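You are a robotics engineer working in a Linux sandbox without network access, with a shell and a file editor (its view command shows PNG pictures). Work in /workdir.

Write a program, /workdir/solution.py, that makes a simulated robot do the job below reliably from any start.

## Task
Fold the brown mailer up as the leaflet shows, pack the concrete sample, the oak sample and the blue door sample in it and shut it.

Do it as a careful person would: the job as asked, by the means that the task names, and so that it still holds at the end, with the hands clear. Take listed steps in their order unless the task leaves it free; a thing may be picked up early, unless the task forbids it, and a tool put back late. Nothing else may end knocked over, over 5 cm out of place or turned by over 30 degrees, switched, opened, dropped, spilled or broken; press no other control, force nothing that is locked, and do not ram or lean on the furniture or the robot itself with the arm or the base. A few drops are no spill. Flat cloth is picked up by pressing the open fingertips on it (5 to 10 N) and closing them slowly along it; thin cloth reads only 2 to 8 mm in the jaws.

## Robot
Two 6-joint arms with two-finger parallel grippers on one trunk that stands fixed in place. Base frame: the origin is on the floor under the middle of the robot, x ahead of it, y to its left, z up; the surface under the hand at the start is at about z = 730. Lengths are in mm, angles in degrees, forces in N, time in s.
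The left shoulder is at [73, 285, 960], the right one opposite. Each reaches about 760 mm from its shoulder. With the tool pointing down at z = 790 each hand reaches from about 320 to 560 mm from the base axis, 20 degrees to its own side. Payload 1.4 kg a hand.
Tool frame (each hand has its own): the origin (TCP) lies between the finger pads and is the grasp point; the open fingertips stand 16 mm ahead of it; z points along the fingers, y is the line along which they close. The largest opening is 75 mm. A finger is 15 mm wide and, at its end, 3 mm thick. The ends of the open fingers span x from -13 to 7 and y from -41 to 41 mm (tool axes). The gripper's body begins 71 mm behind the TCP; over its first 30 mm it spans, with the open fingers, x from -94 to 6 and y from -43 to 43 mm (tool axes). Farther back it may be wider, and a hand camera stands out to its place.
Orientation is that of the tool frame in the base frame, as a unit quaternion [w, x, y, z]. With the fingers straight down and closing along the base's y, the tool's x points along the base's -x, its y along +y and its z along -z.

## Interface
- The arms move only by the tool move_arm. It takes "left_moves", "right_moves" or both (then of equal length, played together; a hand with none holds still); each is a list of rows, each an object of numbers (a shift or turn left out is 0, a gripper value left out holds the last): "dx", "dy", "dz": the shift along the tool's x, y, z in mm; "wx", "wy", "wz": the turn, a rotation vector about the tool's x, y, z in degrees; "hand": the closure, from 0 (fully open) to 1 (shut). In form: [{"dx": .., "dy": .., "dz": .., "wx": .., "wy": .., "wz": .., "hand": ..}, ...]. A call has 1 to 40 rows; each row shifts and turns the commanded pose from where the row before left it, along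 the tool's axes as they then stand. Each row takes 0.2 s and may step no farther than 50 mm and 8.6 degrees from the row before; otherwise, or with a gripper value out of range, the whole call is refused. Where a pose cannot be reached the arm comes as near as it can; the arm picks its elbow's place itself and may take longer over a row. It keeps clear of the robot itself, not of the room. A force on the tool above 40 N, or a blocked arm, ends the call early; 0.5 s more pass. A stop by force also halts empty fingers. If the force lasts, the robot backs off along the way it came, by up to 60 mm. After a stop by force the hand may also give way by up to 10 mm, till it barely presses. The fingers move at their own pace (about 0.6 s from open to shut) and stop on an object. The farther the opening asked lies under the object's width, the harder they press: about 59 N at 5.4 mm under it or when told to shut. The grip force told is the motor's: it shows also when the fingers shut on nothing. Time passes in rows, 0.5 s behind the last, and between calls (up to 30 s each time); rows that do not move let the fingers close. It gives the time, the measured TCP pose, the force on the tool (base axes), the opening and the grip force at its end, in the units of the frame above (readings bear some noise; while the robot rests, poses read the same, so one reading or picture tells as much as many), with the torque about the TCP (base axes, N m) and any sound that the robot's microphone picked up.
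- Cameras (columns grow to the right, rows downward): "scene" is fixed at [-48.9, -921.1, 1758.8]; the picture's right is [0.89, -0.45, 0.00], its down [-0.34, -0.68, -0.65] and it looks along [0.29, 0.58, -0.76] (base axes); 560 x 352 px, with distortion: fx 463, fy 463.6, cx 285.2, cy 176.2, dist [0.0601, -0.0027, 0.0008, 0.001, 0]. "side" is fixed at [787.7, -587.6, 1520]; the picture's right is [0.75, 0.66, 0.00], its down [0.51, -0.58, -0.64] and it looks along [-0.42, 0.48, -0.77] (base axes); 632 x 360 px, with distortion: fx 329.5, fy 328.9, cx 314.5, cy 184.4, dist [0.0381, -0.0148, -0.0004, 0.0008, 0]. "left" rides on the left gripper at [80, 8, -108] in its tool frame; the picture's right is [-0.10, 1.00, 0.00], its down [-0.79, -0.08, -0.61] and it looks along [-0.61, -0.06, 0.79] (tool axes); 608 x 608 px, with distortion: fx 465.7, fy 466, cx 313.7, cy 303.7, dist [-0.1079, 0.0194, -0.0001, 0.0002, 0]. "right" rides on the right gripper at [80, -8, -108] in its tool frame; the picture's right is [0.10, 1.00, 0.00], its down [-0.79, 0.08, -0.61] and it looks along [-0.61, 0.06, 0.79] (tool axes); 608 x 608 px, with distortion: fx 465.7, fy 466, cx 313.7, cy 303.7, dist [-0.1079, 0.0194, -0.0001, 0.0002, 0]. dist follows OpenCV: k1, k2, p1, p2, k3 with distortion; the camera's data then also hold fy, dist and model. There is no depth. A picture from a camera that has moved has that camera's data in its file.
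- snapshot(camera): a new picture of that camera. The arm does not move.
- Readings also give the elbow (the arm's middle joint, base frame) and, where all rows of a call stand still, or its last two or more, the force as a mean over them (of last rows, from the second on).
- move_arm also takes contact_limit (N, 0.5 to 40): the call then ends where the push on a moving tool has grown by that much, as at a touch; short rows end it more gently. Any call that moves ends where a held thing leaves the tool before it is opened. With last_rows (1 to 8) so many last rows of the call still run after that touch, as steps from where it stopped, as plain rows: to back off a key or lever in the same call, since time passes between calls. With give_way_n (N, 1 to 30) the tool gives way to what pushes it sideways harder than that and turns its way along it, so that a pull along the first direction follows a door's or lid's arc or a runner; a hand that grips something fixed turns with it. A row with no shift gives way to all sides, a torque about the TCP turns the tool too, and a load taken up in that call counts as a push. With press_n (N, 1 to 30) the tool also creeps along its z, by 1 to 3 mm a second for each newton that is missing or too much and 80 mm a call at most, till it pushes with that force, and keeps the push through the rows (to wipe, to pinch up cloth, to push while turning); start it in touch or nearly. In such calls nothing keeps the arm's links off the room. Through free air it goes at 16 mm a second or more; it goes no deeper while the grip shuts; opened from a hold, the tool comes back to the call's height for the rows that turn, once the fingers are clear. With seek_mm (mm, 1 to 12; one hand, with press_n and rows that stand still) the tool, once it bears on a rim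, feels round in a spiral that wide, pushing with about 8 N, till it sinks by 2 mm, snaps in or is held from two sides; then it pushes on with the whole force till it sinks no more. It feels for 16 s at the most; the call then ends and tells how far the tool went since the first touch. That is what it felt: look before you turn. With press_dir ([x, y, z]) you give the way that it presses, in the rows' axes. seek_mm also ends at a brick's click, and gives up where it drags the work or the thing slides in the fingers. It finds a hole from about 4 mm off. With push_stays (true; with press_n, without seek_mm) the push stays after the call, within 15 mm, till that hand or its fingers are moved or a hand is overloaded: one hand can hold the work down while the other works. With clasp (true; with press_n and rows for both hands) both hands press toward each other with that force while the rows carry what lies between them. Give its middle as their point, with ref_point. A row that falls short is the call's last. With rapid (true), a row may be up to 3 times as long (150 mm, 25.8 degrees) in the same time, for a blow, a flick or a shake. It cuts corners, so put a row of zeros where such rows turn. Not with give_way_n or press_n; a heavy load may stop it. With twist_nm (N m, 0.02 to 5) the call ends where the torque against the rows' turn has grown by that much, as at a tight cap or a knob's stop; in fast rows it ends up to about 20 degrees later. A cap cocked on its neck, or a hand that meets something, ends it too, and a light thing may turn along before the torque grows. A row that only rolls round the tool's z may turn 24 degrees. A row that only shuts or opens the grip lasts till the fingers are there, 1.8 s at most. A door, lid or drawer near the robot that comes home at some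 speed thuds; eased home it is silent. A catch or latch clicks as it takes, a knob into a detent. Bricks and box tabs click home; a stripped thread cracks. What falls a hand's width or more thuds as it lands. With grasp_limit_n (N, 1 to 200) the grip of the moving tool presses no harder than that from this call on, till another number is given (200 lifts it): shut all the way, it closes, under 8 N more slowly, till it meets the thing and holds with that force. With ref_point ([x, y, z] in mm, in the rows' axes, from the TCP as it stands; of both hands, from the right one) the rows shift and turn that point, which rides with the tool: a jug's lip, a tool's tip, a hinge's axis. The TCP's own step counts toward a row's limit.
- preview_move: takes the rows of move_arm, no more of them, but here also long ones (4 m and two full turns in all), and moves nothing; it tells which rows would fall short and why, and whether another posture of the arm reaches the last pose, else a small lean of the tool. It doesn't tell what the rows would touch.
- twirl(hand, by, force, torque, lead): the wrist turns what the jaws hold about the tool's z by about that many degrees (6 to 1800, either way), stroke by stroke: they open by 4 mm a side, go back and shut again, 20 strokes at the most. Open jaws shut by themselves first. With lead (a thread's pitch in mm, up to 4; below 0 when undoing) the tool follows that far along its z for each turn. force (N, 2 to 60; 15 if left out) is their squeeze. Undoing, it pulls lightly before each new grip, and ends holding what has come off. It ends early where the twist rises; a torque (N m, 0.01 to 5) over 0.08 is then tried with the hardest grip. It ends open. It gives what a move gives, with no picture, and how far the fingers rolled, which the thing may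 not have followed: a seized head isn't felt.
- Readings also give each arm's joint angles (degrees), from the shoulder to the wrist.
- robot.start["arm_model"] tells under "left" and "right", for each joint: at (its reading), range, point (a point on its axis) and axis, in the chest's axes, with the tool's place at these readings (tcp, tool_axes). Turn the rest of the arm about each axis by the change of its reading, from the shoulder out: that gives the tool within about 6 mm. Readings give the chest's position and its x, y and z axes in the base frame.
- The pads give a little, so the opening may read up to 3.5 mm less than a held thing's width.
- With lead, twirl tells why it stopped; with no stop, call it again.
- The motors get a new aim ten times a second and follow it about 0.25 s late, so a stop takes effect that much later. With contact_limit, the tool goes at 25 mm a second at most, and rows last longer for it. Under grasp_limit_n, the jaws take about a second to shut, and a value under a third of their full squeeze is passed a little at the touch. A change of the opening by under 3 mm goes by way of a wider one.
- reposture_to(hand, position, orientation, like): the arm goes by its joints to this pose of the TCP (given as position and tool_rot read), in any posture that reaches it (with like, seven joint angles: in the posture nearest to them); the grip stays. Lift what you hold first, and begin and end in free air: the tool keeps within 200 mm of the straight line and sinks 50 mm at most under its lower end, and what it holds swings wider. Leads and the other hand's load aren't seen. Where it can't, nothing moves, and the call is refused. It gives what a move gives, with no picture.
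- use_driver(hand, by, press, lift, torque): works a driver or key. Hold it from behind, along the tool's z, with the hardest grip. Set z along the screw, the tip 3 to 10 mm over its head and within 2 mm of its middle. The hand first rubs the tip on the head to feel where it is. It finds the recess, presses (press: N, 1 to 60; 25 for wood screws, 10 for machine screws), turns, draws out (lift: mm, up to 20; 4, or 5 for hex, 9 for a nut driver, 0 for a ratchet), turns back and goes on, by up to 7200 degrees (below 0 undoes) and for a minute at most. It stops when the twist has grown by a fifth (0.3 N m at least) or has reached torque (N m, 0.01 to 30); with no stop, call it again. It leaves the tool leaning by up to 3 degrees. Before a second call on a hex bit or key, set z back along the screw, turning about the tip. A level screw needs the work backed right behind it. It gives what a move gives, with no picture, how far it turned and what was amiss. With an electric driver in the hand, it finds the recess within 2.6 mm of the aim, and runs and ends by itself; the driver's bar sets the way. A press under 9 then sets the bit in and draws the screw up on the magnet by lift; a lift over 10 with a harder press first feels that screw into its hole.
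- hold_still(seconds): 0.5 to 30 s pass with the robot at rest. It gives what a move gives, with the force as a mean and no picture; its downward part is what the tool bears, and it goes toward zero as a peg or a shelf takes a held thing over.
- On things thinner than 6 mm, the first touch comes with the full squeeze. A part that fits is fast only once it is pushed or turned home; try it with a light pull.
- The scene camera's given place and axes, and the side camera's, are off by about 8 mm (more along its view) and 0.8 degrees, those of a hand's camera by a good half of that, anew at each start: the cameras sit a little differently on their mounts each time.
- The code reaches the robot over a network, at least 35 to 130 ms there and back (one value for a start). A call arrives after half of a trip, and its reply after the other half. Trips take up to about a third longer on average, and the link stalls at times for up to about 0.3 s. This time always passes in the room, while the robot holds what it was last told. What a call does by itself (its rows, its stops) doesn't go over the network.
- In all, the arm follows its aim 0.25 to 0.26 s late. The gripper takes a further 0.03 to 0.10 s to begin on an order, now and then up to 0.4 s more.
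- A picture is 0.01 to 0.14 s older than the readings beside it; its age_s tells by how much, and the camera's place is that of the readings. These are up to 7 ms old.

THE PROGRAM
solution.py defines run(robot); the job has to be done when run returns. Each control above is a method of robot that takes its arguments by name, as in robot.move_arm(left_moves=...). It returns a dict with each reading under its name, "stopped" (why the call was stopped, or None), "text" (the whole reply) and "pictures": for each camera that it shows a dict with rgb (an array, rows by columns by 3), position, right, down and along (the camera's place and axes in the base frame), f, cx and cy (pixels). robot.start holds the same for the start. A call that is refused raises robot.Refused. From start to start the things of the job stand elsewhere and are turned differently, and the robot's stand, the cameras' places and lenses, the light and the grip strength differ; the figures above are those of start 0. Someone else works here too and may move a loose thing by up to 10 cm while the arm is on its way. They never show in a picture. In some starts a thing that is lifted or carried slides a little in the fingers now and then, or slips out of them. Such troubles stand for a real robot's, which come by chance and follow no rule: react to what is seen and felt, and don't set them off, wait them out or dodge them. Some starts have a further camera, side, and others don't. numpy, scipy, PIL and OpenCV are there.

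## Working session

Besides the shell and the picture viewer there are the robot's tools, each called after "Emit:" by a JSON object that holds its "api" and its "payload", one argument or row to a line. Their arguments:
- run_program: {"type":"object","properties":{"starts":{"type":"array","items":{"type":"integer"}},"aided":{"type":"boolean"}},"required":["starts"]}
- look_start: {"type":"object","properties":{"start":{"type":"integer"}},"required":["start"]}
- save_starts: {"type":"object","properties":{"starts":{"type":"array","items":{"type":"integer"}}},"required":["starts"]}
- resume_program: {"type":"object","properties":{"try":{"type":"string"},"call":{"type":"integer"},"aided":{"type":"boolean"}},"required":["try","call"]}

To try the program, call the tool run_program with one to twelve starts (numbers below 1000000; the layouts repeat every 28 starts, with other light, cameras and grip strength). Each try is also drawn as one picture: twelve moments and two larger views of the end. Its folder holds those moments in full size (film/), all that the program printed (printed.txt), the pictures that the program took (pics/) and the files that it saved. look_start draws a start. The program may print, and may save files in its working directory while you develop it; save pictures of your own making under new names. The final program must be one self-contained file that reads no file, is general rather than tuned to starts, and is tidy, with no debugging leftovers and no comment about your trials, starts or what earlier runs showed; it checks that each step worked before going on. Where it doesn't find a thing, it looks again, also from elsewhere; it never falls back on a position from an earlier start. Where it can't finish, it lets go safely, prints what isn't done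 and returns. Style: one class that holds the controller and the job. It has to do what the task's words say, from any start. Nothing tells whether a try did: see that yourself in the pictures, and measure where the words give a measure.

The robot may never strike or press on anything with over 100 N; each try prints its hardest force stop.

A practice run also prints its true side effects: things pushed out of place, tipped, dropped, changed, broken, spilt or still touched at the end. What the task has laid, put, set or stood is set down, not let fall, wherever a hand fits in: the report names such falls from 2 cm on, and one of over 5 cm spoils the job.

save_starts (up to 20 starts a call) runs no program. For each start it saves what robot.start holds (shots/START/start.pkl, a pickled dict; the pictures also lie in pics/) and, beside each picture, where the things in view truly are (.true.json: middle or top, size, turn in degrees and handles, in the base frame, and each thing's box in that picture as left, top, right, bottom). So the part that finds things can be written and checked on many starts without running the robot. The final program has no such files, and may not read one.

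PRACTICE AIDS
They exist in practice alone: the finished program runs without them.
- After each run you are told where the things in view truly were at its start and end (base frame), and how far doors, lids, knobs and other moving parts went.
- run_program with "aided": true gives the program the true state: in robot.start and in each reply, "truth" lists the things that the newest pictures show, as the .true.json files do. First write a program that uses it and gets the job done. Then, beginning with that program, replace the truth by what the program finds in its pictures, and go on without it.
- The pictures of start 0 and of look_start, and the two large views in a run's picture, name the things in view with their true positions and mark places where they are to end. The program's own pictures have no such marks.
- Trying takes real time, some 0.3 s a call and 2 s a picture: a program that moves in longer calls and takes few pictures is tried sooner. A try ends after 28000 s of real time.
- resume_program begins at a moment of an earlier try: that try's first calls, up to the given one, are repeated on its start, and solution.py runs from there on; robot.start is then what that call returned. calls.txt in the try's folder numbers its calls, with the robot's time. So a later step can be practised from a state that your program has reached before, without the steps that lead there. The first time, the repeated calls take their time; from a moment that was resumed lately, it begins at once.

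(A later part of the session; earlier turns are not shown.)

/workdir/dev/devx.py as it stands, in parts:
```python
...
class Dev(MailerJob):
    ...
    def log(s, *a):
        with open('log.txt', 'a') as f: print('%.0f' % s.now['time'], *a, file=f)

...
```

```bash
cat > /workdir/dev/c.py <<'EOF'
import glob,re
import numpy as np
rows={}
for f in sorted(glob.glob('/workdir/runs/06[89]*/log.txt')+glob.glob('/workdir/runs/07[13]*/log.txt')):
    L=open(f).read().split('\n'); off=''
    for i,l in enumerate(L):
        if 'LOOK' in l: off=re.search(r'off \[(.*?)\]',l).group(1).split()
        if 'MARK peeled' in l: break
        m=re.search(r'(peel_\w+)>peel>fly ([lr])',l)
        if m and 'braced' in L[i+2] and 'braced' in L[i+3]:
            g=lambda s:[int(v) for v in re.search(r'e\((.*?)\)',s).group(1).split()]+[int(v) for v in re.search(r'F\((.*?)\)',s).group(1).split()]
            ax,sg={('peel_tuck','r'):(0,1),('peel_front','l'):(0,-1),('peel_side','l'):(1,1),('peel_side','r'):(1,-1)}[m.groups()]
            a,b=g(L[i+2]),g(L[i+3])
            rows.setdefault(m.groups(),[]).append((f.split('/')[-2][1:3]+'/'+f.split('/')[-2][9:],round(float(off[ax])*sg),a[ax]*sg,a[2],a[5],b[ax]*sg))
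for k,v in rows.items():
    a=np.array([r[1:] for r in v]); ok=a[:,4]>-15
    print(k,len(v),'ok: off,e1,ez,Fz,e2 min',a[ok].min(0),'max',a[ok].max(0),'mean',a[ok].mean(0).round(1))
    print('   bad',[r for r,o in zip(v,ok) if not o])
EOF
python /workdir/dev/c.py; grep -h "sights\|LOOK [1-7] " /workdir/runs/073_start71/log.txt | cut -c1-260
```

```text
('peel_tuck', 'r') 53 ok: off,e1,ez,Fz,e2 min [-8 -7 -1 -1 -4] max [10 -1  1  7  2] mean [-1.  -4.2  0.   2.9 -0.8]
   bad [('69/49', 1, -3, 2, 10, -35), ('69/49', 0, -4, 0, 6, -25), ('71/54', -4, -3, 1, 1, -29)]
('peel_front', 'l') 48 ok: off,e1,ez,Fz,e2 min [-10  -9   0  -3  -7] max [ 7 -4  3 11 -2] mean [ 0.7 -6.7  1.7  1.6 -4.8]
   bad [('69/49', 0, -7, 2, 3, -52), ('71/51', -1, -8, 1, 2, -50), ('73/51', -2, -8, 1, -2, -51)]
('peel_side', 'l') 44 ok: off,e1,ez,Fz,e2 min [-4 -6 -1 -1 -5] max [ 7 -1  3  8  1] mean [ 0.5 -3.6  0.8  1.5 -3. ]
   bad [('73/95', -3, -2, 1, 3, -44)]
('peel_side', 'r') 49 ok: off,e1,ez,Fz,e2 min [-7 -4 -2 -1 -3] max [11 -2  1 10  0] mean [-0.4 -3.  -0.6  3.7 -1.8]
   bad [('68/32', -2, -2, 0, 6, -35), ('69/43', 8, -12, 3, 11, -34), ('73/71', 11, -9, 2, 11, -44), ('73/93', -3, -16, 4, 10, -34)]
21    prepare>take_sights>watch_from l(-75 60 150) e(1 -0 1) F(0 -0 2) w75 box(-1 -8 1)  
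24    prepare>take_sights>watch_from l(-46 -49 150) e(1 1 1) F(0 -0 -1) w75 box(-0 -6 1)  
27    prepare>take_sights>watch_from l(-207 43 76) e(-0 1 -1) F(3 0 -0) w75 box(2 -11 0)  
30    prepare>take_sights>watch_from l(-77 -4 141) e(0 0 1) F(-4 1 -0) w75  
33    prepare>take_sights>watch_from l(-28 -165 123) e(-1 -1 1) F(4 -2 -1) w75  
37    take_sights>park>watch_from l(-326 87 341) e(2 0 -1) F(1 -0 1) w75  
42    prepare>take_sights>watch_from r(-102 -122 62) e(-1 0 1) F(0 1 1) w75  
46    prepare>take_sights>watch_from r(102 -94 63) e(-2 -1 1) F(0 0 0) w75 box(4 -8 1)  
50    prepare>take_sights>watch_from r(22 -122 136) e(-1 0 -0) F(1 -0 -0) w75  
54    prepare>take_sights>watch_from r(34 -52 133) e(-2 -1 -1) F(0 0 -0) w75 box(6 -9 0)  
57    prepare>take_sights>watch_from r(42 -144 148) e(-0 -0 -0) F(-1 -0 -0) w75  
61    take_sights>park>watch_from r(-66 -231 325) e(-0 0 1) F(-0 1 -1) w75  
62 sights [7, 7] [1.5 1.2 3.1 1.5 2.8 2.9 3.  2.  2.9 1.4 1.4 1.9 1.9 1.9 2.4 1.4] [ 473.5 -141.6  -37.1] [ 474.1 -140.5  -37.2]
90 LOOK 1 [ 475.5 -141.5  -37.3] off [ 4.4 -9.9  0.3] n [0.2] 
114 LOOK 2 [ 353.8 -116.   -33.4] off [  3.8 -10.7   0.4] n [0.1] 
146 LOOK 3 [ 372.4 -108.5  -72.1] off [ 8.9 -6.4  0.1] n [0.2] 
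169 LOOK 4 [ 389.2 -104.2  -97.4] off [10.1 -1.9  0.4] n [0.3] 
175    fold_tray>take_sights>watch_from l(-119 -14 111) e(1 -2 0) F(-0 1 1) w75 box(11 -1 0)  
179    fold_tray>take_sights>watch_from l(-94 54 132) e(-0 0 1) F(0 1 1) w75  
183    fold_tray>take_sights>watch_from l(103 -89 137) e(2 1 3) F(4 2 0) w75  
188    take_sights>park>watch_from l(-207 -152 342) e(3 -1 -1) F(1 1 2) w75  
192    fold_tray>take_sights>watch_from r(104 -92 137) e(0 1 0) F(1 -2 -1) w75  
196    fold_tray>take_sights>watch_from r(69 -10 134) e(1 0 0) F(1 -1 -0) w75  
200    fold_tray>take_sights>watch_from r(177 -66 150) e(-0 1 1) F(-1 2 0) w75  
204    take_sights>park>watch_from r(197 -83 324) e(2 0 2) F(1 0 -1) w75  
205 sights [5, 5] [1.6 1.3 3.9 2.3 2.9 3.3 2.9 1.5 2.7 1.1 1.7 2.1 2.  2.  3.1 1.8 2.8 1.7 2.4 5.9 2.8 3.  2.7 1.2 2.1 1.5] [ 473.5 -142.2  -37.3] [ 474.1 -140.9  -37.3] [ 387.8 -103.6  -97.5] [ 388.4 -102.1  -97.4]
238 LOOK 5 [ 390.3 -108.4  -97.5] off [11.8 -0.8  0.5] n [0.3] tuck=18-0
257 LOOK 6 [391.4 -94.  -97. ] off [10.2 -1.1 -0. ] n [0.2] 
286 LOOK 7 [391.5 -93.3 -96.9] off [10.9 -1.2 -0.1] n [0.2] front=15-1
```

```bash
cd /workdir/dev && ls -la && wc -l core.py model.py see.py plan.py ctl.py job.py && cat build.py && ls /workdir/runs | tail -15
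```

```text
total 612
drwxr-xr-x 3 agent agent  4096 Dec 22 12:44 .
drwxr-xr-x 7 agent agent  4096 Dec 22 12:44 ..
-rw-r--r-- 1 agent agent  1989 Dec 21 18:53 base.py
-rw-r--r-- 1 agent agent   821 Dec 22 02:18 build.py
-rw-r--r-- 1 agent agent  1145 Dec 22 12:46 c.py
-rw-r--r-- 1 agent agent   671 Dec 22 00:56 c2.py
-rw-r--r-- 1 agent agent   690 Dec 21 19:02 cal1.py
-rw-r--r-- 1 agent agent  2577 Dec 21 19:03 cal2.py
-rw-r--r-- 1 agent agent  3420 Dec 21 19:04 cal3.py
-rw-r--r-- 1 agent agent  8887 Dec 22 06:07 core.py
-rw-r--r-- 1 agent agent  8474 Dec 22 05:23 core_v4.py
-rw-r--r-- 1 agent agent 21088 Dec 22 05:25 ctl.py
-rw-r--r-- 1 agent agent 19174 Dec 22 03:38 ctl_v2.py
-rw-r--r-- 1 agent agent 20803 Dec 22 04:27 ctl_v3.py
-rw-r--r-- 1 agent agent 21008 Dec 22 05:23 ctl_v4.py
-rw-r--r-- 1 agent agent  5569 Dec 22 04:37 devx.py
-rw-r--r-- 1 agent agent  1919 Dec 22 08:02 dry.py
-rw-r--r-- 1 agent agent  2268 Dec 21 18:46 e1.py
-rw-r--r-- 1 agent agent  1827 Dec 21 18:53 e2.py
-rw-r--r-- 1 agent agent    64 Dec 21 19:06 e3.py
-rw-r--r-- 1 agent agent  1082 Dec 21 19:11 e4.py
-rw-r--r-- 1 agent agent  1077 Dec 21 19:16 e5.py
-rw-r--r-- 1 agent agent  1375 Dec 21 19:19 e6.py
-rw-r--r-- 1 agent agent  1443 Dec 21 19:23 e7.py
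-rw-r--r-- 1 agent agent   908 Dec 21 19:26 e8.py
-rw-r--r-- 1 agent agent   675 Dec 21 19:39 e9.py
-rw-r--r-- 1 agent agent   244 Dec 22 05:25 ed.py
-rw-r--r-- 1 agent agent  1275 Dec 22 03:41 ev.py
-rw-r--r-- 1 agent agent  1821 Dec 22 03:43 ev2.py
-rw-r--r-- 1 agent agent  4001 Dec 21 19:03 flat.py
-rw-r--r-- 1 agent agent 11864 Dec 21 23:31 geo.py
-rw-r--r-- 1 agent agent 39381 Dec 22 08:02 job.py
-rw-r--r-- 1 agent agent 29862 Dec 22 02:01 job_v1.py
-rw-r--r-- 1 agent agent 33083 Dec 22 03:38 job_v2.py
-rw-r--r-- 1 agent agent 36102 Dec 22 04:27 job_v3.py
-rw-r--r-- 1 agent agent 38459 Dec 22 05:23 job_v4.py
-rw-r--r-- 1 agent agent 38060 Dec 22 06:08 job_v5.py
-rw-r--r-- 1 agent agent   433 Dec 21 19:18 k1.py
-rw-r--r-- 1 agent agent   836 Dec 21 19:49 k2.py
-rw-r--r-- 1 agent agent  1933 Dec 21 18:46 kin.py
-rw-r--r-- 1 agent agent  1083 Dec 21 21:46 lay.py
-rw-r--r-- 1 agent agent   661 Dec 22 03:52 lk.py
-rw-r--r-- 1 agent agent  5362 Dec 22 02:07 model.py
-rw-r--r-- 1 agent agent   732 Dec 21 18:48 mont.py
-rw-r--r-- 1 agent agent   511 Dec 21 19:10 o1.py
-rw-r--r-- 1 agent agent   432 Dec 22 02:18 off.py
drwxr-xr-x 2 agent agent  4096 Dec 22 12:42 old
-rw-r--r-- 1 agent agent   799 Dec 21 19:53 p1.py
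-rw-r--r-- 1 agent agent   329 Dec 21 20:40 p2.py
-rw-r--r-- 1 agent agent   667 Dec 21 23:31 p3.py
-rw-r--r-- 1 agent agent   554 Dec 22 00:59 p4.py
-rw-r--r-- 1 agent agent  6265 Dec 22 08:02 plan.py
-rw-r--r-- 1 agent agent  5067 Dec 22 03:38 plan_v2.py
-rw-r--r-- 1 agent agent  5131 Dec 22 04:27 plan_v3.py
-rw-r--r-- 1 agent agent  5280 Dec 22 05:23 plan_v4.py
-rw-r--r-- 1 agent agent 13278 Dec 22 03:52 see.py
-rw-r--r-- 1 agent agent 13166 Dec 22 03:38 see_v2.py
-rw-r--r-- 1 agent agent 13278 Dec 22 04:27 see_v3.py
-rw-r--r-- 1 agent agent  2303 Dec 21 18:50 vis.py
-rw-r--r-- 1 agent agent    51 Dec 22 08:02 x.py
-rw-r--r-- 1 agent agent  4457 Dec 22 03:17 x_drag.py
-rw-r--r-- 1 agent agent  1102 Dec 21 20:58 x_front.py
  223 core.py
  120 model.py
  280 see.py
  100 plan.py
  388 ctl.py
  744 job.py
 1855 total
import sys,base64,zlib,os,pickle,re,glob
os.chdir('/workdir/dev')
src=''.join(open(f).read() for f in ['core.py','model.py','see.py','plan.py','ctl.py','job.py'])
if sys.argv[1]=='final':
    src=''.join(l for l in src.splitlines(True) if not l.rstrip().endswith('# dev'))+'\n\ndef run(robot):\n    MailerJob(robot).work()\n'
else: src+=open('devx.py').read()+open(sys.argv[1]).read()
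if len(sys.argv)>2:
    run=glob.glob('/workdir/runs/%s*'%sys.argv[2])[0]; raw=open(run+'/'+sys.argv[3]+'.pkl','rb').read()
    src+='\nSTATE=%r\n'%base64.b64encode(zlib.compress(raw)).decode()
    t=pickle.loads(raw)['_t']; L=open(run+'/calls.txt').read().split('\n')
    print(run.split('/')[-1],t,[l[:60] for l in L if re.search(r'\b%s\b'%re.escape('%.1f'%t),l)])
compile(src,'s','exec'); open('/workdir/solution.py','w').write(src)
071_start59
071_start60
072_start44
073_start44
073_start51
073_start62
073_start63
073_start64
073_start69
073_start71
073_start73
073_start75
073_start77
073_start93
073_start95
```

```bash
cd /workdir/dev && cat job.py
```

```text
    # ---- steps that are checked
    def achieve(self, what, done, step, hoped=None, tries=3):
        """Do a step and look at the box, till the step is seen to be done."""
        for _ in range(tries):
            if done():
                return
            self.log("STEP", what)  # dev
            try:
                step()
            except Setback as trouble:
                print(f"While I tried to {what}: {trouble}")
                self.withdraw()
            self.look(hoped)
        if not done():
            raise Setback(f"I could not {what}")

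    def withdraw(self):
        """Let go of the card and back both hands out."""
        self.empty_hand()
        for hand in HANDS:
            if self.tip_pose(hand)[0][2] < TABLE + 290:
                with suppress(Setback):
                    self.let_go(hand, max(self.opening[hand], 12.0))

    def box_at(self, station):
        off = self.box - STATIONS[station]
        return np.linalg.norm(off[:2]) < 16 and abs(wrap(off[2])) < 5

    def bring_to(self, station):
        move, hoped, tries = (self.carry, {"front": 86}, 3) if self.folds["front"] > 55 else (self.slide_blank, {}, 12)
        self.achieve("move the mailer", lambda: self.box_at(station), lambda: move(np.array(STATIONS[station], float)),
                     hoped, tries)

    # ---- strokes in the box's frame
    def at(self, point, lean, push=NO_PUSH, pad=NO_PUSH):
        turn, shift = box_frame(self.box)
        tool = turn @ leaning(*lean)
        return turn @ point + shift - tool @ pad, tool, turn @ push

    def upright(self, hand, point):
        """An orientation that reaches a point well: leaning outward the farther away it is."""
        out = point[:2] - self.arms[hand]["point"][0][:2]
        tilt = np.radians(np.clip((np.linalg.norm(out) - 435) / 4.4, 0, 50))
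        return tool_axes([*(unit(out) * np.sin(tilt)), -np.cos(tilt)], [*-out, 0])

    def press_on(self, poses, force, above=60.0):
        """Put shut fingertips on places and press."""
        for hand, pose in poses.items():
            self.fly(hand, backed(pose, above), SHUT)
        self.play({h: self.tip_path(h, [backed(pose, 10)]) + self.tip_path(h, [backed(pose, 0), (*pose[:2], -force * EZ)], 6)
                   for h, pose in poses.items()})

    def hold(self, hand, xy, lean, above=60.0):
        self.press_on({hand: self.at([*xy, CARD + 2], lean)}, 22.0, above)

    def drag(self, tracks, force):
        """Press fingertips on a thing and slide it along their tracks of places and orientations."""
        self.press_on({hand: track[0] for hand, track in tracks.items()}, force)
        paths = {}
        for hand, track in tracks.items():
            track = [*track, (track[-1][0] + 6 * unit(track[-1][0] - track[-2][0] + 1e-6), track[-1][1])]
            way = [(b, tool, force * (0.5 * unit(b - a + 1e-6) - EZ)) for (a, _), (b, tool) in zip(track, track[1:])]
            paths[hand] = self.tip_path(hand, way + [(*track[-1], -force * EZ)], 40)
        self.play(paths)
        self.lift_off(tracks, 50)

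    def follow(self, hand, knots, step=12.0):
        """Carry the shut fingertips over places on panels: (panel, place, crease angles, lean)."""
        self.stroke(hand, [self.at(face_point(*knot), knot[3]) for knot in knots], SHUT, step)

    # ---- moving the mailer
    def slide_blank(self, goal):
        """Slide the flat blank's middle to its place, then turn it there, as far as the hands reach in one go.

        The fingertips creep over the card, so they go farther than the blank is to."""
        def path(shift, spin, count):
            return [np.r_[(start + shift * u - rot(EZ, self.box[2] + spin * u) @ BLANK_MIDDLE)[:2], self.box[2] + spin * u]
                    for u in np.linspace(0, 1, count)]

        start, end = (box_frame(pose)[0] @ BLANK_MIDDLE + box_frame(pose)[1] for pose in (self.box, goal))
        spin = wrap(goal[2] - self.box[2]) * (np.linalg.norm(end - start) < 45)
        count = int(max(np.linalg.norm(end - start) / 10, abs(spin) / 2.2)) + 3
        poses = path(1.08 * (end - start), 1.4 * spin + np.clip(spin, -2, 2), count)
        tracks = np.array([PRESS_SPOTS @ turn.T + shift for turn, shift in map(box_frame, poses)])
        ease = {}
        for hand in HANDS:
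            reach = np.linalg.norm(tracks[..., :2] - self.arms[hand]["point"][0][:2], axis=2)
            ease[hand] = np.minimum.accumulate(np.minimum(np.minimum(550 - reach, reach - 240), tracks[..., 0] - 335))
        apart = tracks[:, :, None, :2] - tracks[:, None, :, :2]
        both = np.minimum(np.minimum(ease["left"][:, :, None], ease["right"][:, None]),
                          np.minimum.accumulate(np.minimum(apart[..., 1] - 110, np.linalg.norm(apart, axis=3) - 190)))
        steps = int((both.max((1, 2)) > 0).sum())
        if steps >= 3:
            spots = dict(zip(HANDS, np.unravel_index(both[steps - 1].argmax(), both.shape[1:])))
        else:
            hand, steps = max(HANDS, key=lambda hand: SIGN[hand] * start[1]), count
            off_middle = np.linalg.norm(PRESS_SPOTS - BLANK_MIDDLE, axis=1)
            spots = {hand: np.argmax(5 * np.minimum(ease[hand][-1], 0) - off_middle)}
        self.log("slide", self.box, steps, count, [PRESS_SPOTS[i] for i in spots.values()])  # dev
        self.drag({hand: [(point, self.upright(hand, point)) for point in tracks[:steps, i]] for hand, i in spots.items()}, 12)
        self.box = path(end - start, spin, count)[steps - 1]

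    def carry(self, goal):
        """Draw the box to a pose by its front wall."""
        turn, shift = panel_frames(dict(front=87))["front"]
        tip, tool = turn @ [-104, -28, HINGE_Z] + shift, tool_axes(turn @ rot(EZ, 22) @ EX, -EY)

        def pose(box):
            turn, shift = box_frame(box)
            return turn @ tip + shift, turn @ tool, NO_PUSH

        start = np.r_[self.box[:2], goal[2] + wrap(self.box[2] - goal[2])]
        self.fly("right", backed(pose(start), 75), 49.0)
        self.stroke("right", [pose(start)], step=20)
        self.stroke("right", [pose(start)], SHUT)
        self.stroke("right", [raised(pose(box), 1.5) for box in np.linspace(start, goal, 12)] + [pose(goal)] * 2, step=15)
        self.box = goal
        self.stroke("right", [pose(goal)], 49.0)
        self.lift_off(["right"])

    # ---- folding the tray
    def peel(self, hand, hinge, outward, length, start, top, camera, force, sideways=0.0):
        """Raise a flap by the friction of one open finger's pad against its edge, and ease it back.

        The second finger stays low and keeps the panel behind the crease down. The other hand holds the blank
        and pushes back."""
        hinge, outward, holder = np.array([*hinge, 2.0]), np.array([*outward, 0.0]), OTHER[hand]
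        held, weight = self.tip_pose(holder)[:2], self.push[holder]
        start = np.clip(start, 0, 25)
        lower = np.clip(length * np.sin(np.radians(start)) - 1, 0, 8)

        def pose(angle, push, beyond=0.0, above=0.0, up=0.0):
            radial = outward * np.cos(np.radians(angle)) + EZ * np.sin(np.radians(angle))
            tilt = np.degrees(np.arcsin((max(lower, 5) + 2 - 0.88 * length * radial[2]) / OPEN))
            lean = (*(-tilt * outward + sideways * cross(EZ, outward))[:2], camera)
            tool = leaning(*lean)
            pad = np.array([2 - np.clip(30 * tool[2, 0], -4.5, 4.5), OPEN / 2 * np.sign(tool[:, 1] @ outward), -lower])
            return self.at(hinge + (length + beyond) * radial + above * EZ, lean, up * EZ - push * radial, pad)

        def braced(way, step):
            paths = {hand: [], holder: []}
            for knot in way:
                path, before = self.tip_path(hand, [knot], step), self.aim[holder]
                after = self.tip_path(holder, [(*held, weight - 0.4 * knot[2] * [1, 1, 0])])[-1]
                paths[hand] += path
                paths[holder] += list(np.linspace(before, after, len(path) + 1)[1:])
            self.play(paths)

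        down = 4.0 if start < 5 else 0.0
        self.fly(hand, pose(start, 0, 10, 50), OPEN)
        self.stroke(hand, [pose(start, 0, 5, 7)], step=25)
        braced([pose(start, 0, 4, -1), pose(start, 0, 4, -1.5, -down), pose(start, force / 2, 0, -1.5, -down),
                pose(start, force, 0, -1.5, -down * 0.75)], 3)
        braced([pose(angle, force, up=2) for angle in np.linspace(start, top, 6)[1:]], 4)
        braced([pose(top * 0.75, force * 0.8), pose(top / 2, force * 0.6), pose(top / 2, 0, 3)], 6)
        self.stroke(hand, [pose(top / 2, 0, 14), pose(top / 2, 0, 20, 40)], step=20)
        self.lift_off([holder])

    def slip_under(self, hand, edge, outward, lean):
        """Bring the shut fingertips, just over the table, under a flap's raised edge."""
        edge, outward = np.array([*edge, -(TIP_CORNERS @ leaning(*lean).T)[:, 2].min()]), np.array([*outward, 0.0])
        self.fly(hand, self.at(edge + 30 * outward + 45 * EZ, lean), SHUT)
        self.stroke(hand, [self.at(edge + 14 * outward + 8 * EZ, lean)], step=20)
        self.stroke(hand, [self.at(edge + 8 * outward + EZ, lean), self.at(edge - 12 * outward + EZ, lean)], step=6)

    def peel_tuck(self):
        self.bring_to("flat")
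        self.hold("left", (-10, 0), (40, 20, 270))
        self.peel("right", (254, 30), (1, 0), 65.7, self.folds["tuck"], 41, 270, 12)

    def peel_front(self):
        self.bring_to("flat")
        self.hold("right", (30, -45), (-40, 15, 255))
        self.peel("left", (-61.5, -45), (-1, 0), 72.8, self.folds["front"], 41, 270, 15, -22)

    def edge_height(self, side):
        return panel_point(side + " inner", [0, 252.9 * SIGN[side], 0], self.folds)[2]

    def peel_side(self, side):
        self.bring_to("sides")
        y, start = SIGN[side], np.degrees(np.arcsin(np.clip(self.edge_height(side) / 73.1, 0, 0.5)))
        self.hold(OTHER[side], (-25, -150 * y), (10, 10 * y, 180 - 20 * y))
        self.peel(side, (-26, 179.8 * y), (0, y), 73.1, start, 48, 180, 13, -14 * y)

    def raise_front(self):
        def knots(*rows):
            return [("front", (-121, -45), dict(front=angle), (lean, 5, 270)) for angle, lean in rows]

        self.achieve("lift the front wall's edge", lambda: self.folds["front"] > 11.5, self.peel_front, {"front": 14}, 5)
        self.bring_to("flat")
        self.hold("right", (30, -45), (-40, 15, 255))
        self.slip_under("left", (-132, -45), (-1, 0), (48, 5, 270))
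        self.follow("left", knots((30, 48), (50, 48), (70, 48), (90, 48), (110, 45), (125, 42), (140, 42), (148, 42)))
        self.stroke("left", [self.at(face_point(*knots((148, 42))[0]), (42, 5, 270), 10 * unit([1, 0, -1.4]))])
        self.wait(DWELL)
        self.follow("left", knots((125, 42), (105, 45), (85, 45), (60, 45)))
        self.lift_off(HANDS)

    def raise_back(self):
        """Lead the tuck flap up and over, which raises the lid and the back wall."""
        def knots(*rows):
            return [("tuck", (298, -35), dict(back=back, lid=lid, tuck=tuck), lean) for back, lid, tuck, lean in rows]

        low, middle, high = (-42, 38, 245), (-32, 30, 250), (-20, 18, 255)
        self.bring_to("back")
        self.hold("left", (-30, 215), (53, 10, 255), 45)
        self.slip_under("right", (317, -35), (1, 0), low)
        self.follow("right", knots((3, 3, 26, low), (22, 14, 25, low), (40, 16, 24, middle), (60, 17, 24, middle),
                                   *((angle, 17, 24, high) for angle in (78, 94, 108)),
                                   *((angle, 18, 24, high) for angle in (120, 135, 143))), 18)
        self.wait(DWELL)
        self.follow("right", knots((135, 12, 18, high), (120, 10, 17, high), (105, 8, 17, high), (95, 6, 17, high),
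                                   (80, 3, 17, high), (64, 0, 17, middle)), 25)
        self.lift_off(["left"], 45)

    def fold_ear(self, station, side, wall, holding):
        self.bring_to(station)
        ear, y = f"{side} {wall} ear", SIGN[side]
        self.hold(OTHER[side], (-5, -150 * y), holding)
        leans, place = EAR_LEANS[ear], (85.5 if wall == "back" else -85.5, 146 * y)
        sweep = [(min(self.folds[ear], 0), self.folds[wall]), *EAR_SWEEP[1:]]
        knots = [(ear, place, {ear: angle, wall: given}, lean) for (angle, given), lean in zip(sweep, leans)]
        ready = face_point(*knots[0], gap=9)
        self.fly(side, self.at(ready + [0, 45 * y, 30], leans[0]), SHUT)
        self.stroke(side, [self.at(ready + [0, 25 * y, 5], leans[0]), self.at(ready, leans[0])])
        self.follow(side, knots)
        self.wait(DWELL)
        self.follow(side, knots[-2:3:-1])
        self.stroke(side, [self.at(face_point(*knots[4], gap=12), leans[4])])
        self.lift_off(HANDS)

    def grip_ear(self, side):
        """Pinch a back ear, and with it stand the back wall upright and press the box down.

        The ear is held close to its wall, so that the press does not turn the wall past upright."""
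        ear, wall = side + " back ear", self.folds["back"]

        def pose(angle, push=NO_PUSH):
            point = panel_point(ear, [103, 122 * SIGN[side], HINGE_Z], {"back": angle, ear: 90})
            return self.at(point, (angle - 39, 0, 180), push)

        self.fly(side, backed(pose(wall), 80), 52.0)
        self.stroke(side, [pose(wall)], step=20)
        self.stroke(side, [pose(wall)], SHUT)
        self.stroke(side, [pose(angle) for angle in np.linspace(wall, 86, 5)] + [pose(86, [2, 0, -21])])
        self.folds = {**self.folds, "back": 87}

    def tip_lid_back(self, hand):
        """Bend the lid back a little, out of the hands' way. A push on the tuck flap is too light to turn the box."""
        def pose(angle, gap=0.0):
            point = panel_point("tuck", [300, 20 * SIGN[hand], 6 + gap], dict(back=87, lid=angle, tuck=12))
            return self.at(point, (55, -10 * SIGN[hand], 180))

        self.fly(hand, pose(12, 45), SHUT)
        self.stroke(hand, [pose(12), pose(-10), pose(-26)])
        self.wait(2)
        self.stroke(hand, [pose(-10), pose(0, 45)], step=20)

    def fork(self, side, outer, top, inner, reach, force, x, lean, tilt, outside):
        """The pose in which the leading finger's tip lies on an inner wall while the other finger trails outside."""
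        y = SIGN[side]
        lean = (lean, -y * tilt, 180)
        folds = {side + " outer": outer, side + " top": top, side + " inner": inner}
        touch = face_point(side + " inner", (x, (183.3 + reach) * y), folds, lean, gap=-1.0)
        across = leaning(*lean)[:, 1]
        opening = max(outside - touch[1] * y, 0) / across[1]
        push = force * panel_frames(folds)[side + " inner"][0][:, 2]
        return self.at(touch + across * y * opening / 2, lean, push), opening

    def astride(self, side, z, force=0.0):
        return self.at([10, 99.5 * SIGN[side], z], (40, 0, 180), -force * EZ)

    def straddle(self, side):
        self.fly(side, backed(self.astride(side, 22), 105), 40.0)
        self.stroke(side, [self.astride(side, 22)], step=20)
< truncated lines 277-446 >
...nd urgent else spot

    def close_look(self, name, pose):
        """Measure a sample from just behind the pose that grasps it."""
        self.fly("left", backed(pose, 90), 69.0)
        cam, before = self.view("left"), self.samples[name]
        self.samples[name], shows = fit_sample([cam], SAMPLE_COLOURS[name], (self.box, self.folds), before)
        self.log_sample(name, shows, cam)  # dev
        if shows < 0.45 or np.linalg.norm((self.samples[name] - before)[:2]) > 25:
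            raise Setback(f"the {name} sample is not where it was")

    def holds_sample(self):
        return self.opening["left"] == SHUT and 40 < self.now["left_grip_width"] < 54

    def set_sample_down(self, pose):
        self.stroke("left", [raised(pose, 12)], step=20, carrying=True)
        self.stroke("left", [pose, (*pose[:2], -2 * EZ)], step=5, carrying=True)
        if not self.holds_sample():
            raise Setback("the sample slipped out")
        if self.height_over("left", pose) > (25 if self.lost_over_box else 9):
            raise Setback("the sample rests on something")
        self.stroke("left", [pose] * 2, 52.0)

    def empty_hand(self):
        """Lower a sample that is still held till it rests on something, and open the fingers round it."""
        if self.holds_sample():
            tip, tool, _ = self.tip_pose("left")
            with suppress(Setback):
                self.stroke("left", [(np.r_[tip[:2], TABLE + 5], tool, NO_PUSH)], step=6, carrying=True, contact_limit=20)
            with suppress(Setback):
                self.stroke("left", [self.tip_pose("left")] * 2, 54.0)

    def grasp(self, name, style):
        self.failed_grasps[name] += 1
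        self.close_look(name, grasp_pose(self.samples[name], style))
        pose = grasp_pose(self.samples[name], style)
        self.stroke("left", [raised(pose, 24)], step=25)
        self.stroke("left", [pose], step=8, grasp_limit_n=200)
        self.stroke("left", [pose], SHUT)
        if not self.holds_sample():
            raise Setback(f"the fingers missed the {name} sample")
        self.failed_grasps[name] = 0
        return pose

    def transfer(self, name, style, goal, above):
        """Pick a sample up and set it down at a pose, by way of poses above. If that fails, put it back."""
        pose = self.grasp(name, style)
        way = [raised(pose, 40), *above]
        try:
            self.stroke("left", way, step=25, carrying=True)
            self.set_sample_down(goal)
        except Setback:
            here = self.tip_pose("left")
            if self.holds_sample():
                nearest = np.argmin([np.linalg.norm((knot[0] - here[0])[:2]) for knot in way])
                self.stroke("left", [raised(here, max(way[nearest][0][2] - here[0][2], 0)), *way[nearest::-1]], step=25)
                self.set_sample_down(pose)
            elif self.locked and self.over_floor(here[0]):
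                self.lost_over_box.add(name)
            raise

    def nudge(self, name):
        """Slide a sample with the fingertips to where the hand can grasp it."""
        place = self.samples[name]

        def promise(shift):
            clutter = self.clutter(name, place + shift / 2, (2, 2)) + self.clutter(name, place + shift, (6, 20))
            away = np.linalg.norm((place + shift)[:2] - HANDY)
            return min(self.best_style(place + shift, tilts=(0,))[0], 8) - clutter / 2 - away / 15

        shift = max((rot(EZ, bearing) @ [length, 0, 0] for length in (55, 110) for bearing in range(0, 360, 30)), key=promise)
        points = np.linspace([*place[:2], TABLE + 18], [*(place + shift)[:2], TABLE + 18], 8) + 8 * unit(shift)
        tools = [self.upright("left", points[0]), *(leaning(-22, y, camera) for y in (-20, 0) for camera in (90, 270))]
        tool = max(tools, key=lambda tool: min(6, *(self.ease("left", (points[i], tool)) for i in (0, -1))))
        self.log("nudge", name, place, shift, [self.ease("left", (points[i], tool)) for i in (0, -1)])  # dev
        self.drag({"left": [(point, tool) for point in points]}, 9.0)
        self.failed_grasps[name] = 0
        self.samples[name] = place + shift

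    def set_aside(self, name):
        """Move a sample to a free spot, or else nearer to the hand. Tells whether it was moved."""
        ease, style = self.best_style(self.samples[name])
        if ease < 2 or self.hard_to_grasp(name):
            self.nudge(name)
            self.find_samples()
            return True
        spot = self.free_spot(name, style)
        self.log("aside", name, self.samples[name], round(ease), style, spot)  # dev
        if spot is None:
            return False
        goal = grasp_pose(spot, style)
        self.transfer(name, style, goal, [raised(goal, 40)])
        self.samples[name] = spot
        self.stroke("left", [raised(goal, 30)], step=15)
        self.close_look(name, goal)
        return True

    def despite_trouble(self, what, step, tries):
        """Repeat a step with the samples till it tells that it is done. After a setback, find them again."""
        for _ in range(tries):
            try:
                if step():
                    return
            except Setback as trouble:
                print(f"While I tried to {what}: {trouble}")
                self.empty_hand()
                if self.tip_pose("left")[0][2] < TABLE + 90:
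                    with suppress(Setback):
                        self.stroke("left", [self.tip_pose("left")], max(self.opening["left"], 52.0))
                        self.stroke("left", [raised(self.tip_pose("left"), 100)], step=20)
                self.look()
                self.find_samples()
        raise Setback(f"I could not {what}")

    def clear_one(self):
        """Set aside one sample that lies in the blank's way or cannot be grasped for packing. Tells if none is left."""
        awkward = [name for name, place in self.samples.items() if room_to_work(place) < -6 or self.packing_style(place)[0] < 3]
        return not any(map(self.set_aside, sorted(awkward, key=lambda name: -self.best_style(self.samples[name])[0])))

    def pack_one(self):
        """Bring the first sample that can be moved into the box, or nearer to it. Tells if none is left."""
        self.bring_to("packing")
        for name, place in self.samples.items():
            ease, style = self.packing_style(place)
            if ease >= 1 and not self.hard_to_grasp(name):
                self.put_in(name, style)
                break
            if self.set_aside(name):
                break
        return not self.samples

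    def put_in(self, name, style):
        if len(self.packed) == 2 and not self.lost_over_box:
            self.spread()
        turn, shift = box_frame(self.box)
        beside, goal = (grasp_pose([*(turn @ point + shift)[:2], self.box[2]], (0, PACKING_LEAN, 0), TABLE + CARD)
                        for point in ([-25, 225, 0], [0, SLOTS[len(self.packed)], 0]))
        self.transfer(name, style, goal, [raised(beside, 45), raised(beside, 112), raised(goal, 112)])
        self.packed.append(name)
        del self.samples[name]
        self.stroke("left", [raised(goal, 30), raised(goal, 110)], step=20)
        self.keep_inside()  # dev
        self.look()

    def spread(self):
        """Part the two samples in the box with the backs of the fingers."""
        pose = self.at([1, SLOTS[2], 11], (PACKING_LEAN, 0, 180))
        self.fly("left", raised(pose, 100), 7.5)
        self.stroke("left", [raised(pose, 20), pose], step=15)
        self.glide("left", [(pose, width) for width in (25, 35, 42, 47, 51)])
        self.stroke("left", [pose], 37.0)
        self.stroke("left", [raised(pose, 110)], step=25)
        self.look()

    def pack(self):
        self.bring_to("packing")
        self.find_samples()
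        self.despite_trouble("pack the samples", self.pack_one, 16)
        self.keep_inside()  # dev
        self.mark("packed")  # dev

    # ---- shutting
    def tuck_grip(self, hand, lid, lean, back=0.0, behind=0.0, force=0.0):
        """The pose in which the jaws hold the tuck flap, with the lid and the flap at these angles from upright."""
        point = panel_point("tuck", [290 + back, 64 * SIGN[hand], HINGE_Z - behind], dict(back=88, lid=lid + 2, tuck=lean - lid))
        return self.at(point, (lean, 0, 180 - 90 * SIGN[hand]), -force * EZ)

    def grip_tuck(self, hand):
        """Pinch the tuck flap, which holds the lid and presses the box down."""
        self.bring_to("packing")
        lid = self.lid_angle() - 90
        behind = 33 * np.sin(np.radians(26 - lid - self.folds["tuck"]))
        self.fly(hand, self.tuck_grip(hand, lid, 26, 55, behind), OPEN)
        self.stroke(hand, [self.tuck_grip(hand, lid, 26, 0, behind)], step=15)
        self.glide(hand, [(self.tuck_grip(hand, lid, 26), 14)], 4)
        self.stroke(hand, [self.tuck_grip(hand, lid, 26)], SHUT)
        self.stroke(hand, [self.tuck_grip(hand, lid, 26, force=6), self.tuck_grip(hand, -14, 26, force=8)])

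    def fold_wing(self, side):
        self.grip_tuck(OTHER[side])
        y, wing = SIGN[side], side + " wing"
        knots = [(wing, (202, (92.5 + reach) * y), {"back": 88, "lid": -12, wing: angle}, (x, across * y, 180 + 60 * y))
                 for angle, reach, x, across in WING_SWEEP]
        ready = face_point(*knots[0], gap=18)
        self.fly(side, self.at(ready + [0, 40 * y, 20], knots[0][3]), SHUT)
        self.stroke(side, [self.at(ready, knots[0][3])])
        self.follow(side, knots)
        self.stroke(side, [self.at(face_point(*knots[-1]), knots[-1][3], 3 * EX)])
        self.follow(side, knots[-2:2:-1])
        self.lift_off([side])
        self.let_go(OTHER[side])

    def bend_tuck(self):
        """Crease the tuck flap forward, and leave the lid leaning forward."""
        self.grip_tuck("left")
        self.stroke("left", [self.tuck_grip("left", -18, 50, force=3), self.tuck_grip("left", -26, 76)])
        self.wait(3)
        self.stroke("left", [self.tuck_grip("left", -12, 56, force=3), self.tuck_grip("left", 24, 78, force=5)])
        self.wait(2)
        self.stroke("left", [self.tuck_grip("left", 8, 62, force=2)])
        self.let_go("left")

    def lid_angle(self):
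        return self.folds["back"] + self.folds["lid"]

    def ready_lid(self):
        for side in HANDS:
            wing = side + " wing"
            self.achieve(f"fold the {wing} in", lambda: self.folds[wing] > 70, lambda: self.fold_wing(side),
                         {wing: 88, "back": 88, "lid": -6, "tuck": 25})
        self.achieve("bend the tuck flap", lambda: self.folds["tuck"] > 38 and self.lid_angle() > 90, self.bend_tuck,
                     {"back": 90, "lid": 8, "tuck": 49})

    def clasp_lid(self, lid, tuck, reach, lean, slack, along=0.0, down=0.0):
        """The pose in which one fingertip lies on the tuck flap while the other trails over the lid."""
        folds = dict(back=89, lid=lid, tuck=tuck)
        across, normal = rot(EY, -lean) @ EX, panel_frames(folds)["lid"][0][:, 2]
        touch, crease = panel_point("tuck", [254 + reach, 0, 0], folds), panel_point("lid", [254, 0, 0], folds)
        opening = min(max(((crease - touch) @ normal + slack) / (across @ normal), (crease - touch) @ across + slack), OPEN)
        return self.at(touch + across * opening / 2 + 3 * EX, (lean, 0, 270), [along, 0, -down]), opening

    def shut_lid(self):
        """Steer the tuck flap inside the front wall and press the lid down, while the left hand backs the box up."""
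        def behind(gap):
            return self.at(face_point("back", (82, 28), dict(back=90), (-10, -62, 180), gap), (-10, -62, 180))

        def on_lid(lid, push=NO_PUSH):
            return self.at(panel_point("lid", [192, 0, 0], dict(back=89, lid=lid)) - 39 * EX, (0, 0, 270), push)

        if self.lid_angle() < 115:
            self.ready_lid()
        self.bring_to("packing")
        lid, tuck = self.lid_angle() - 89, self.folds["tuck"]
        self.fly("left", raised(behind(25), 40), SHUT)
        self.stroke("left", [behind(12), behind(-2)], step=6)
        start, opening = self.clasp_lid(lid, tuck, 44, 26, 25)
        self.fly("right", raised(start, 35), opening)
        self.stroke("right", [raised(start, 8), start])
        self.steer("right", [*(self.clasp_lid(*row) for row in LID_SWEEP if row[0] > min(lid, 50)),
                             (on_lid(83, [-4, 0, -6]), OPEN), (on_lid(91, [-6, 0, -12]), OPEN)])
        self.stroke("right", [on_lid(91, -12 * EZ)], step=6)
        self.wait(DWELL)
        self.stroke("right", [on_lid(88), raised(on_lid(90), 60)])
        self.lift_off(["left"])

    def press_lid(self):
        """Press the lid home near its front edge, and feel how far above its seat it stays."""
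        angles = np.linspace(self.lid_angle() - 97, 90, 4)
        *arc, pose = (self.at(panel_point("lid", [235, 0, 0], dict(back=90, lid=lid)), (0, 0, 270)) for lid in angles)
        self.fly("right", raised(arc[0], 40), SHUT)
        self.stroke("right", [*arc, pose, (*pose[:2], -(12 if np.isinf(self.lid_gap) else 22) * EZ)], step=6)
        self.wait(DWELL)
        self.stroke("right", [(*pose[:2], -3 * EZ)])
        self.lid_gap = self.height_over("right", pose)
        self.log("gap", self.lid_gap)  # dev
        self.lift_off(["right"])

    def lid_down(self):
        return self.lid_angle() > 166

    def tucked(self):
        """Whether the lid is so low, and its flap bent so far, that the flap must stand inside the front wall."""
        return self.lid_down() or (self.lid_angle() > 150 and self.folds["tuck"] > 94)

    def close_lid(self):
        self.achieve("bring the lid down", self.tucked, self.shut_lid, {"back": 89, "lid": 90, "tuck": 88})
        self.press_lid()

    def shut(self):
        self.ready_lid()
        self.mark("bent")  # dev
        self.achieve("shut the lid", lambda: self.lid_down() and self.lid_gap < 5, self.close_lid, {"lid": 90, "tuck": 88})

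    # ---- the job
    def prepare(self):
        for hand in HANDS:
            self.synchronise(hand, self.joints(hand))
        self.park()
        self.find_blank()
        self.take_sights((-85, -45, 0, 45, 85))
        self.mark("sighted")  # dev
        self.survey()
        self.despite_trouble("move the samples out of the blank's way", self.clear_one, 12)
        self.look()
        self.mark("cleared")  # dev

    def work(self):
        stages = [(self.prepare, None), (self.fold_tray, "folding the mailer"), (self.pack, "packing the samples"),
                  (self.shut, "shutting the mailer")]
        for index, (stage, _) in enumerate(stages):
            try:
                stage()
            except Setback as reason:
                print(f"Stopped: {reason}. Not done: {', '.join(name for _, name in stages[index:] if name)}.")
                self.withdraw()
                with suppress(Setback):
                    self.park()
                return
        print("The mailer is folded, packed and shut.")
```

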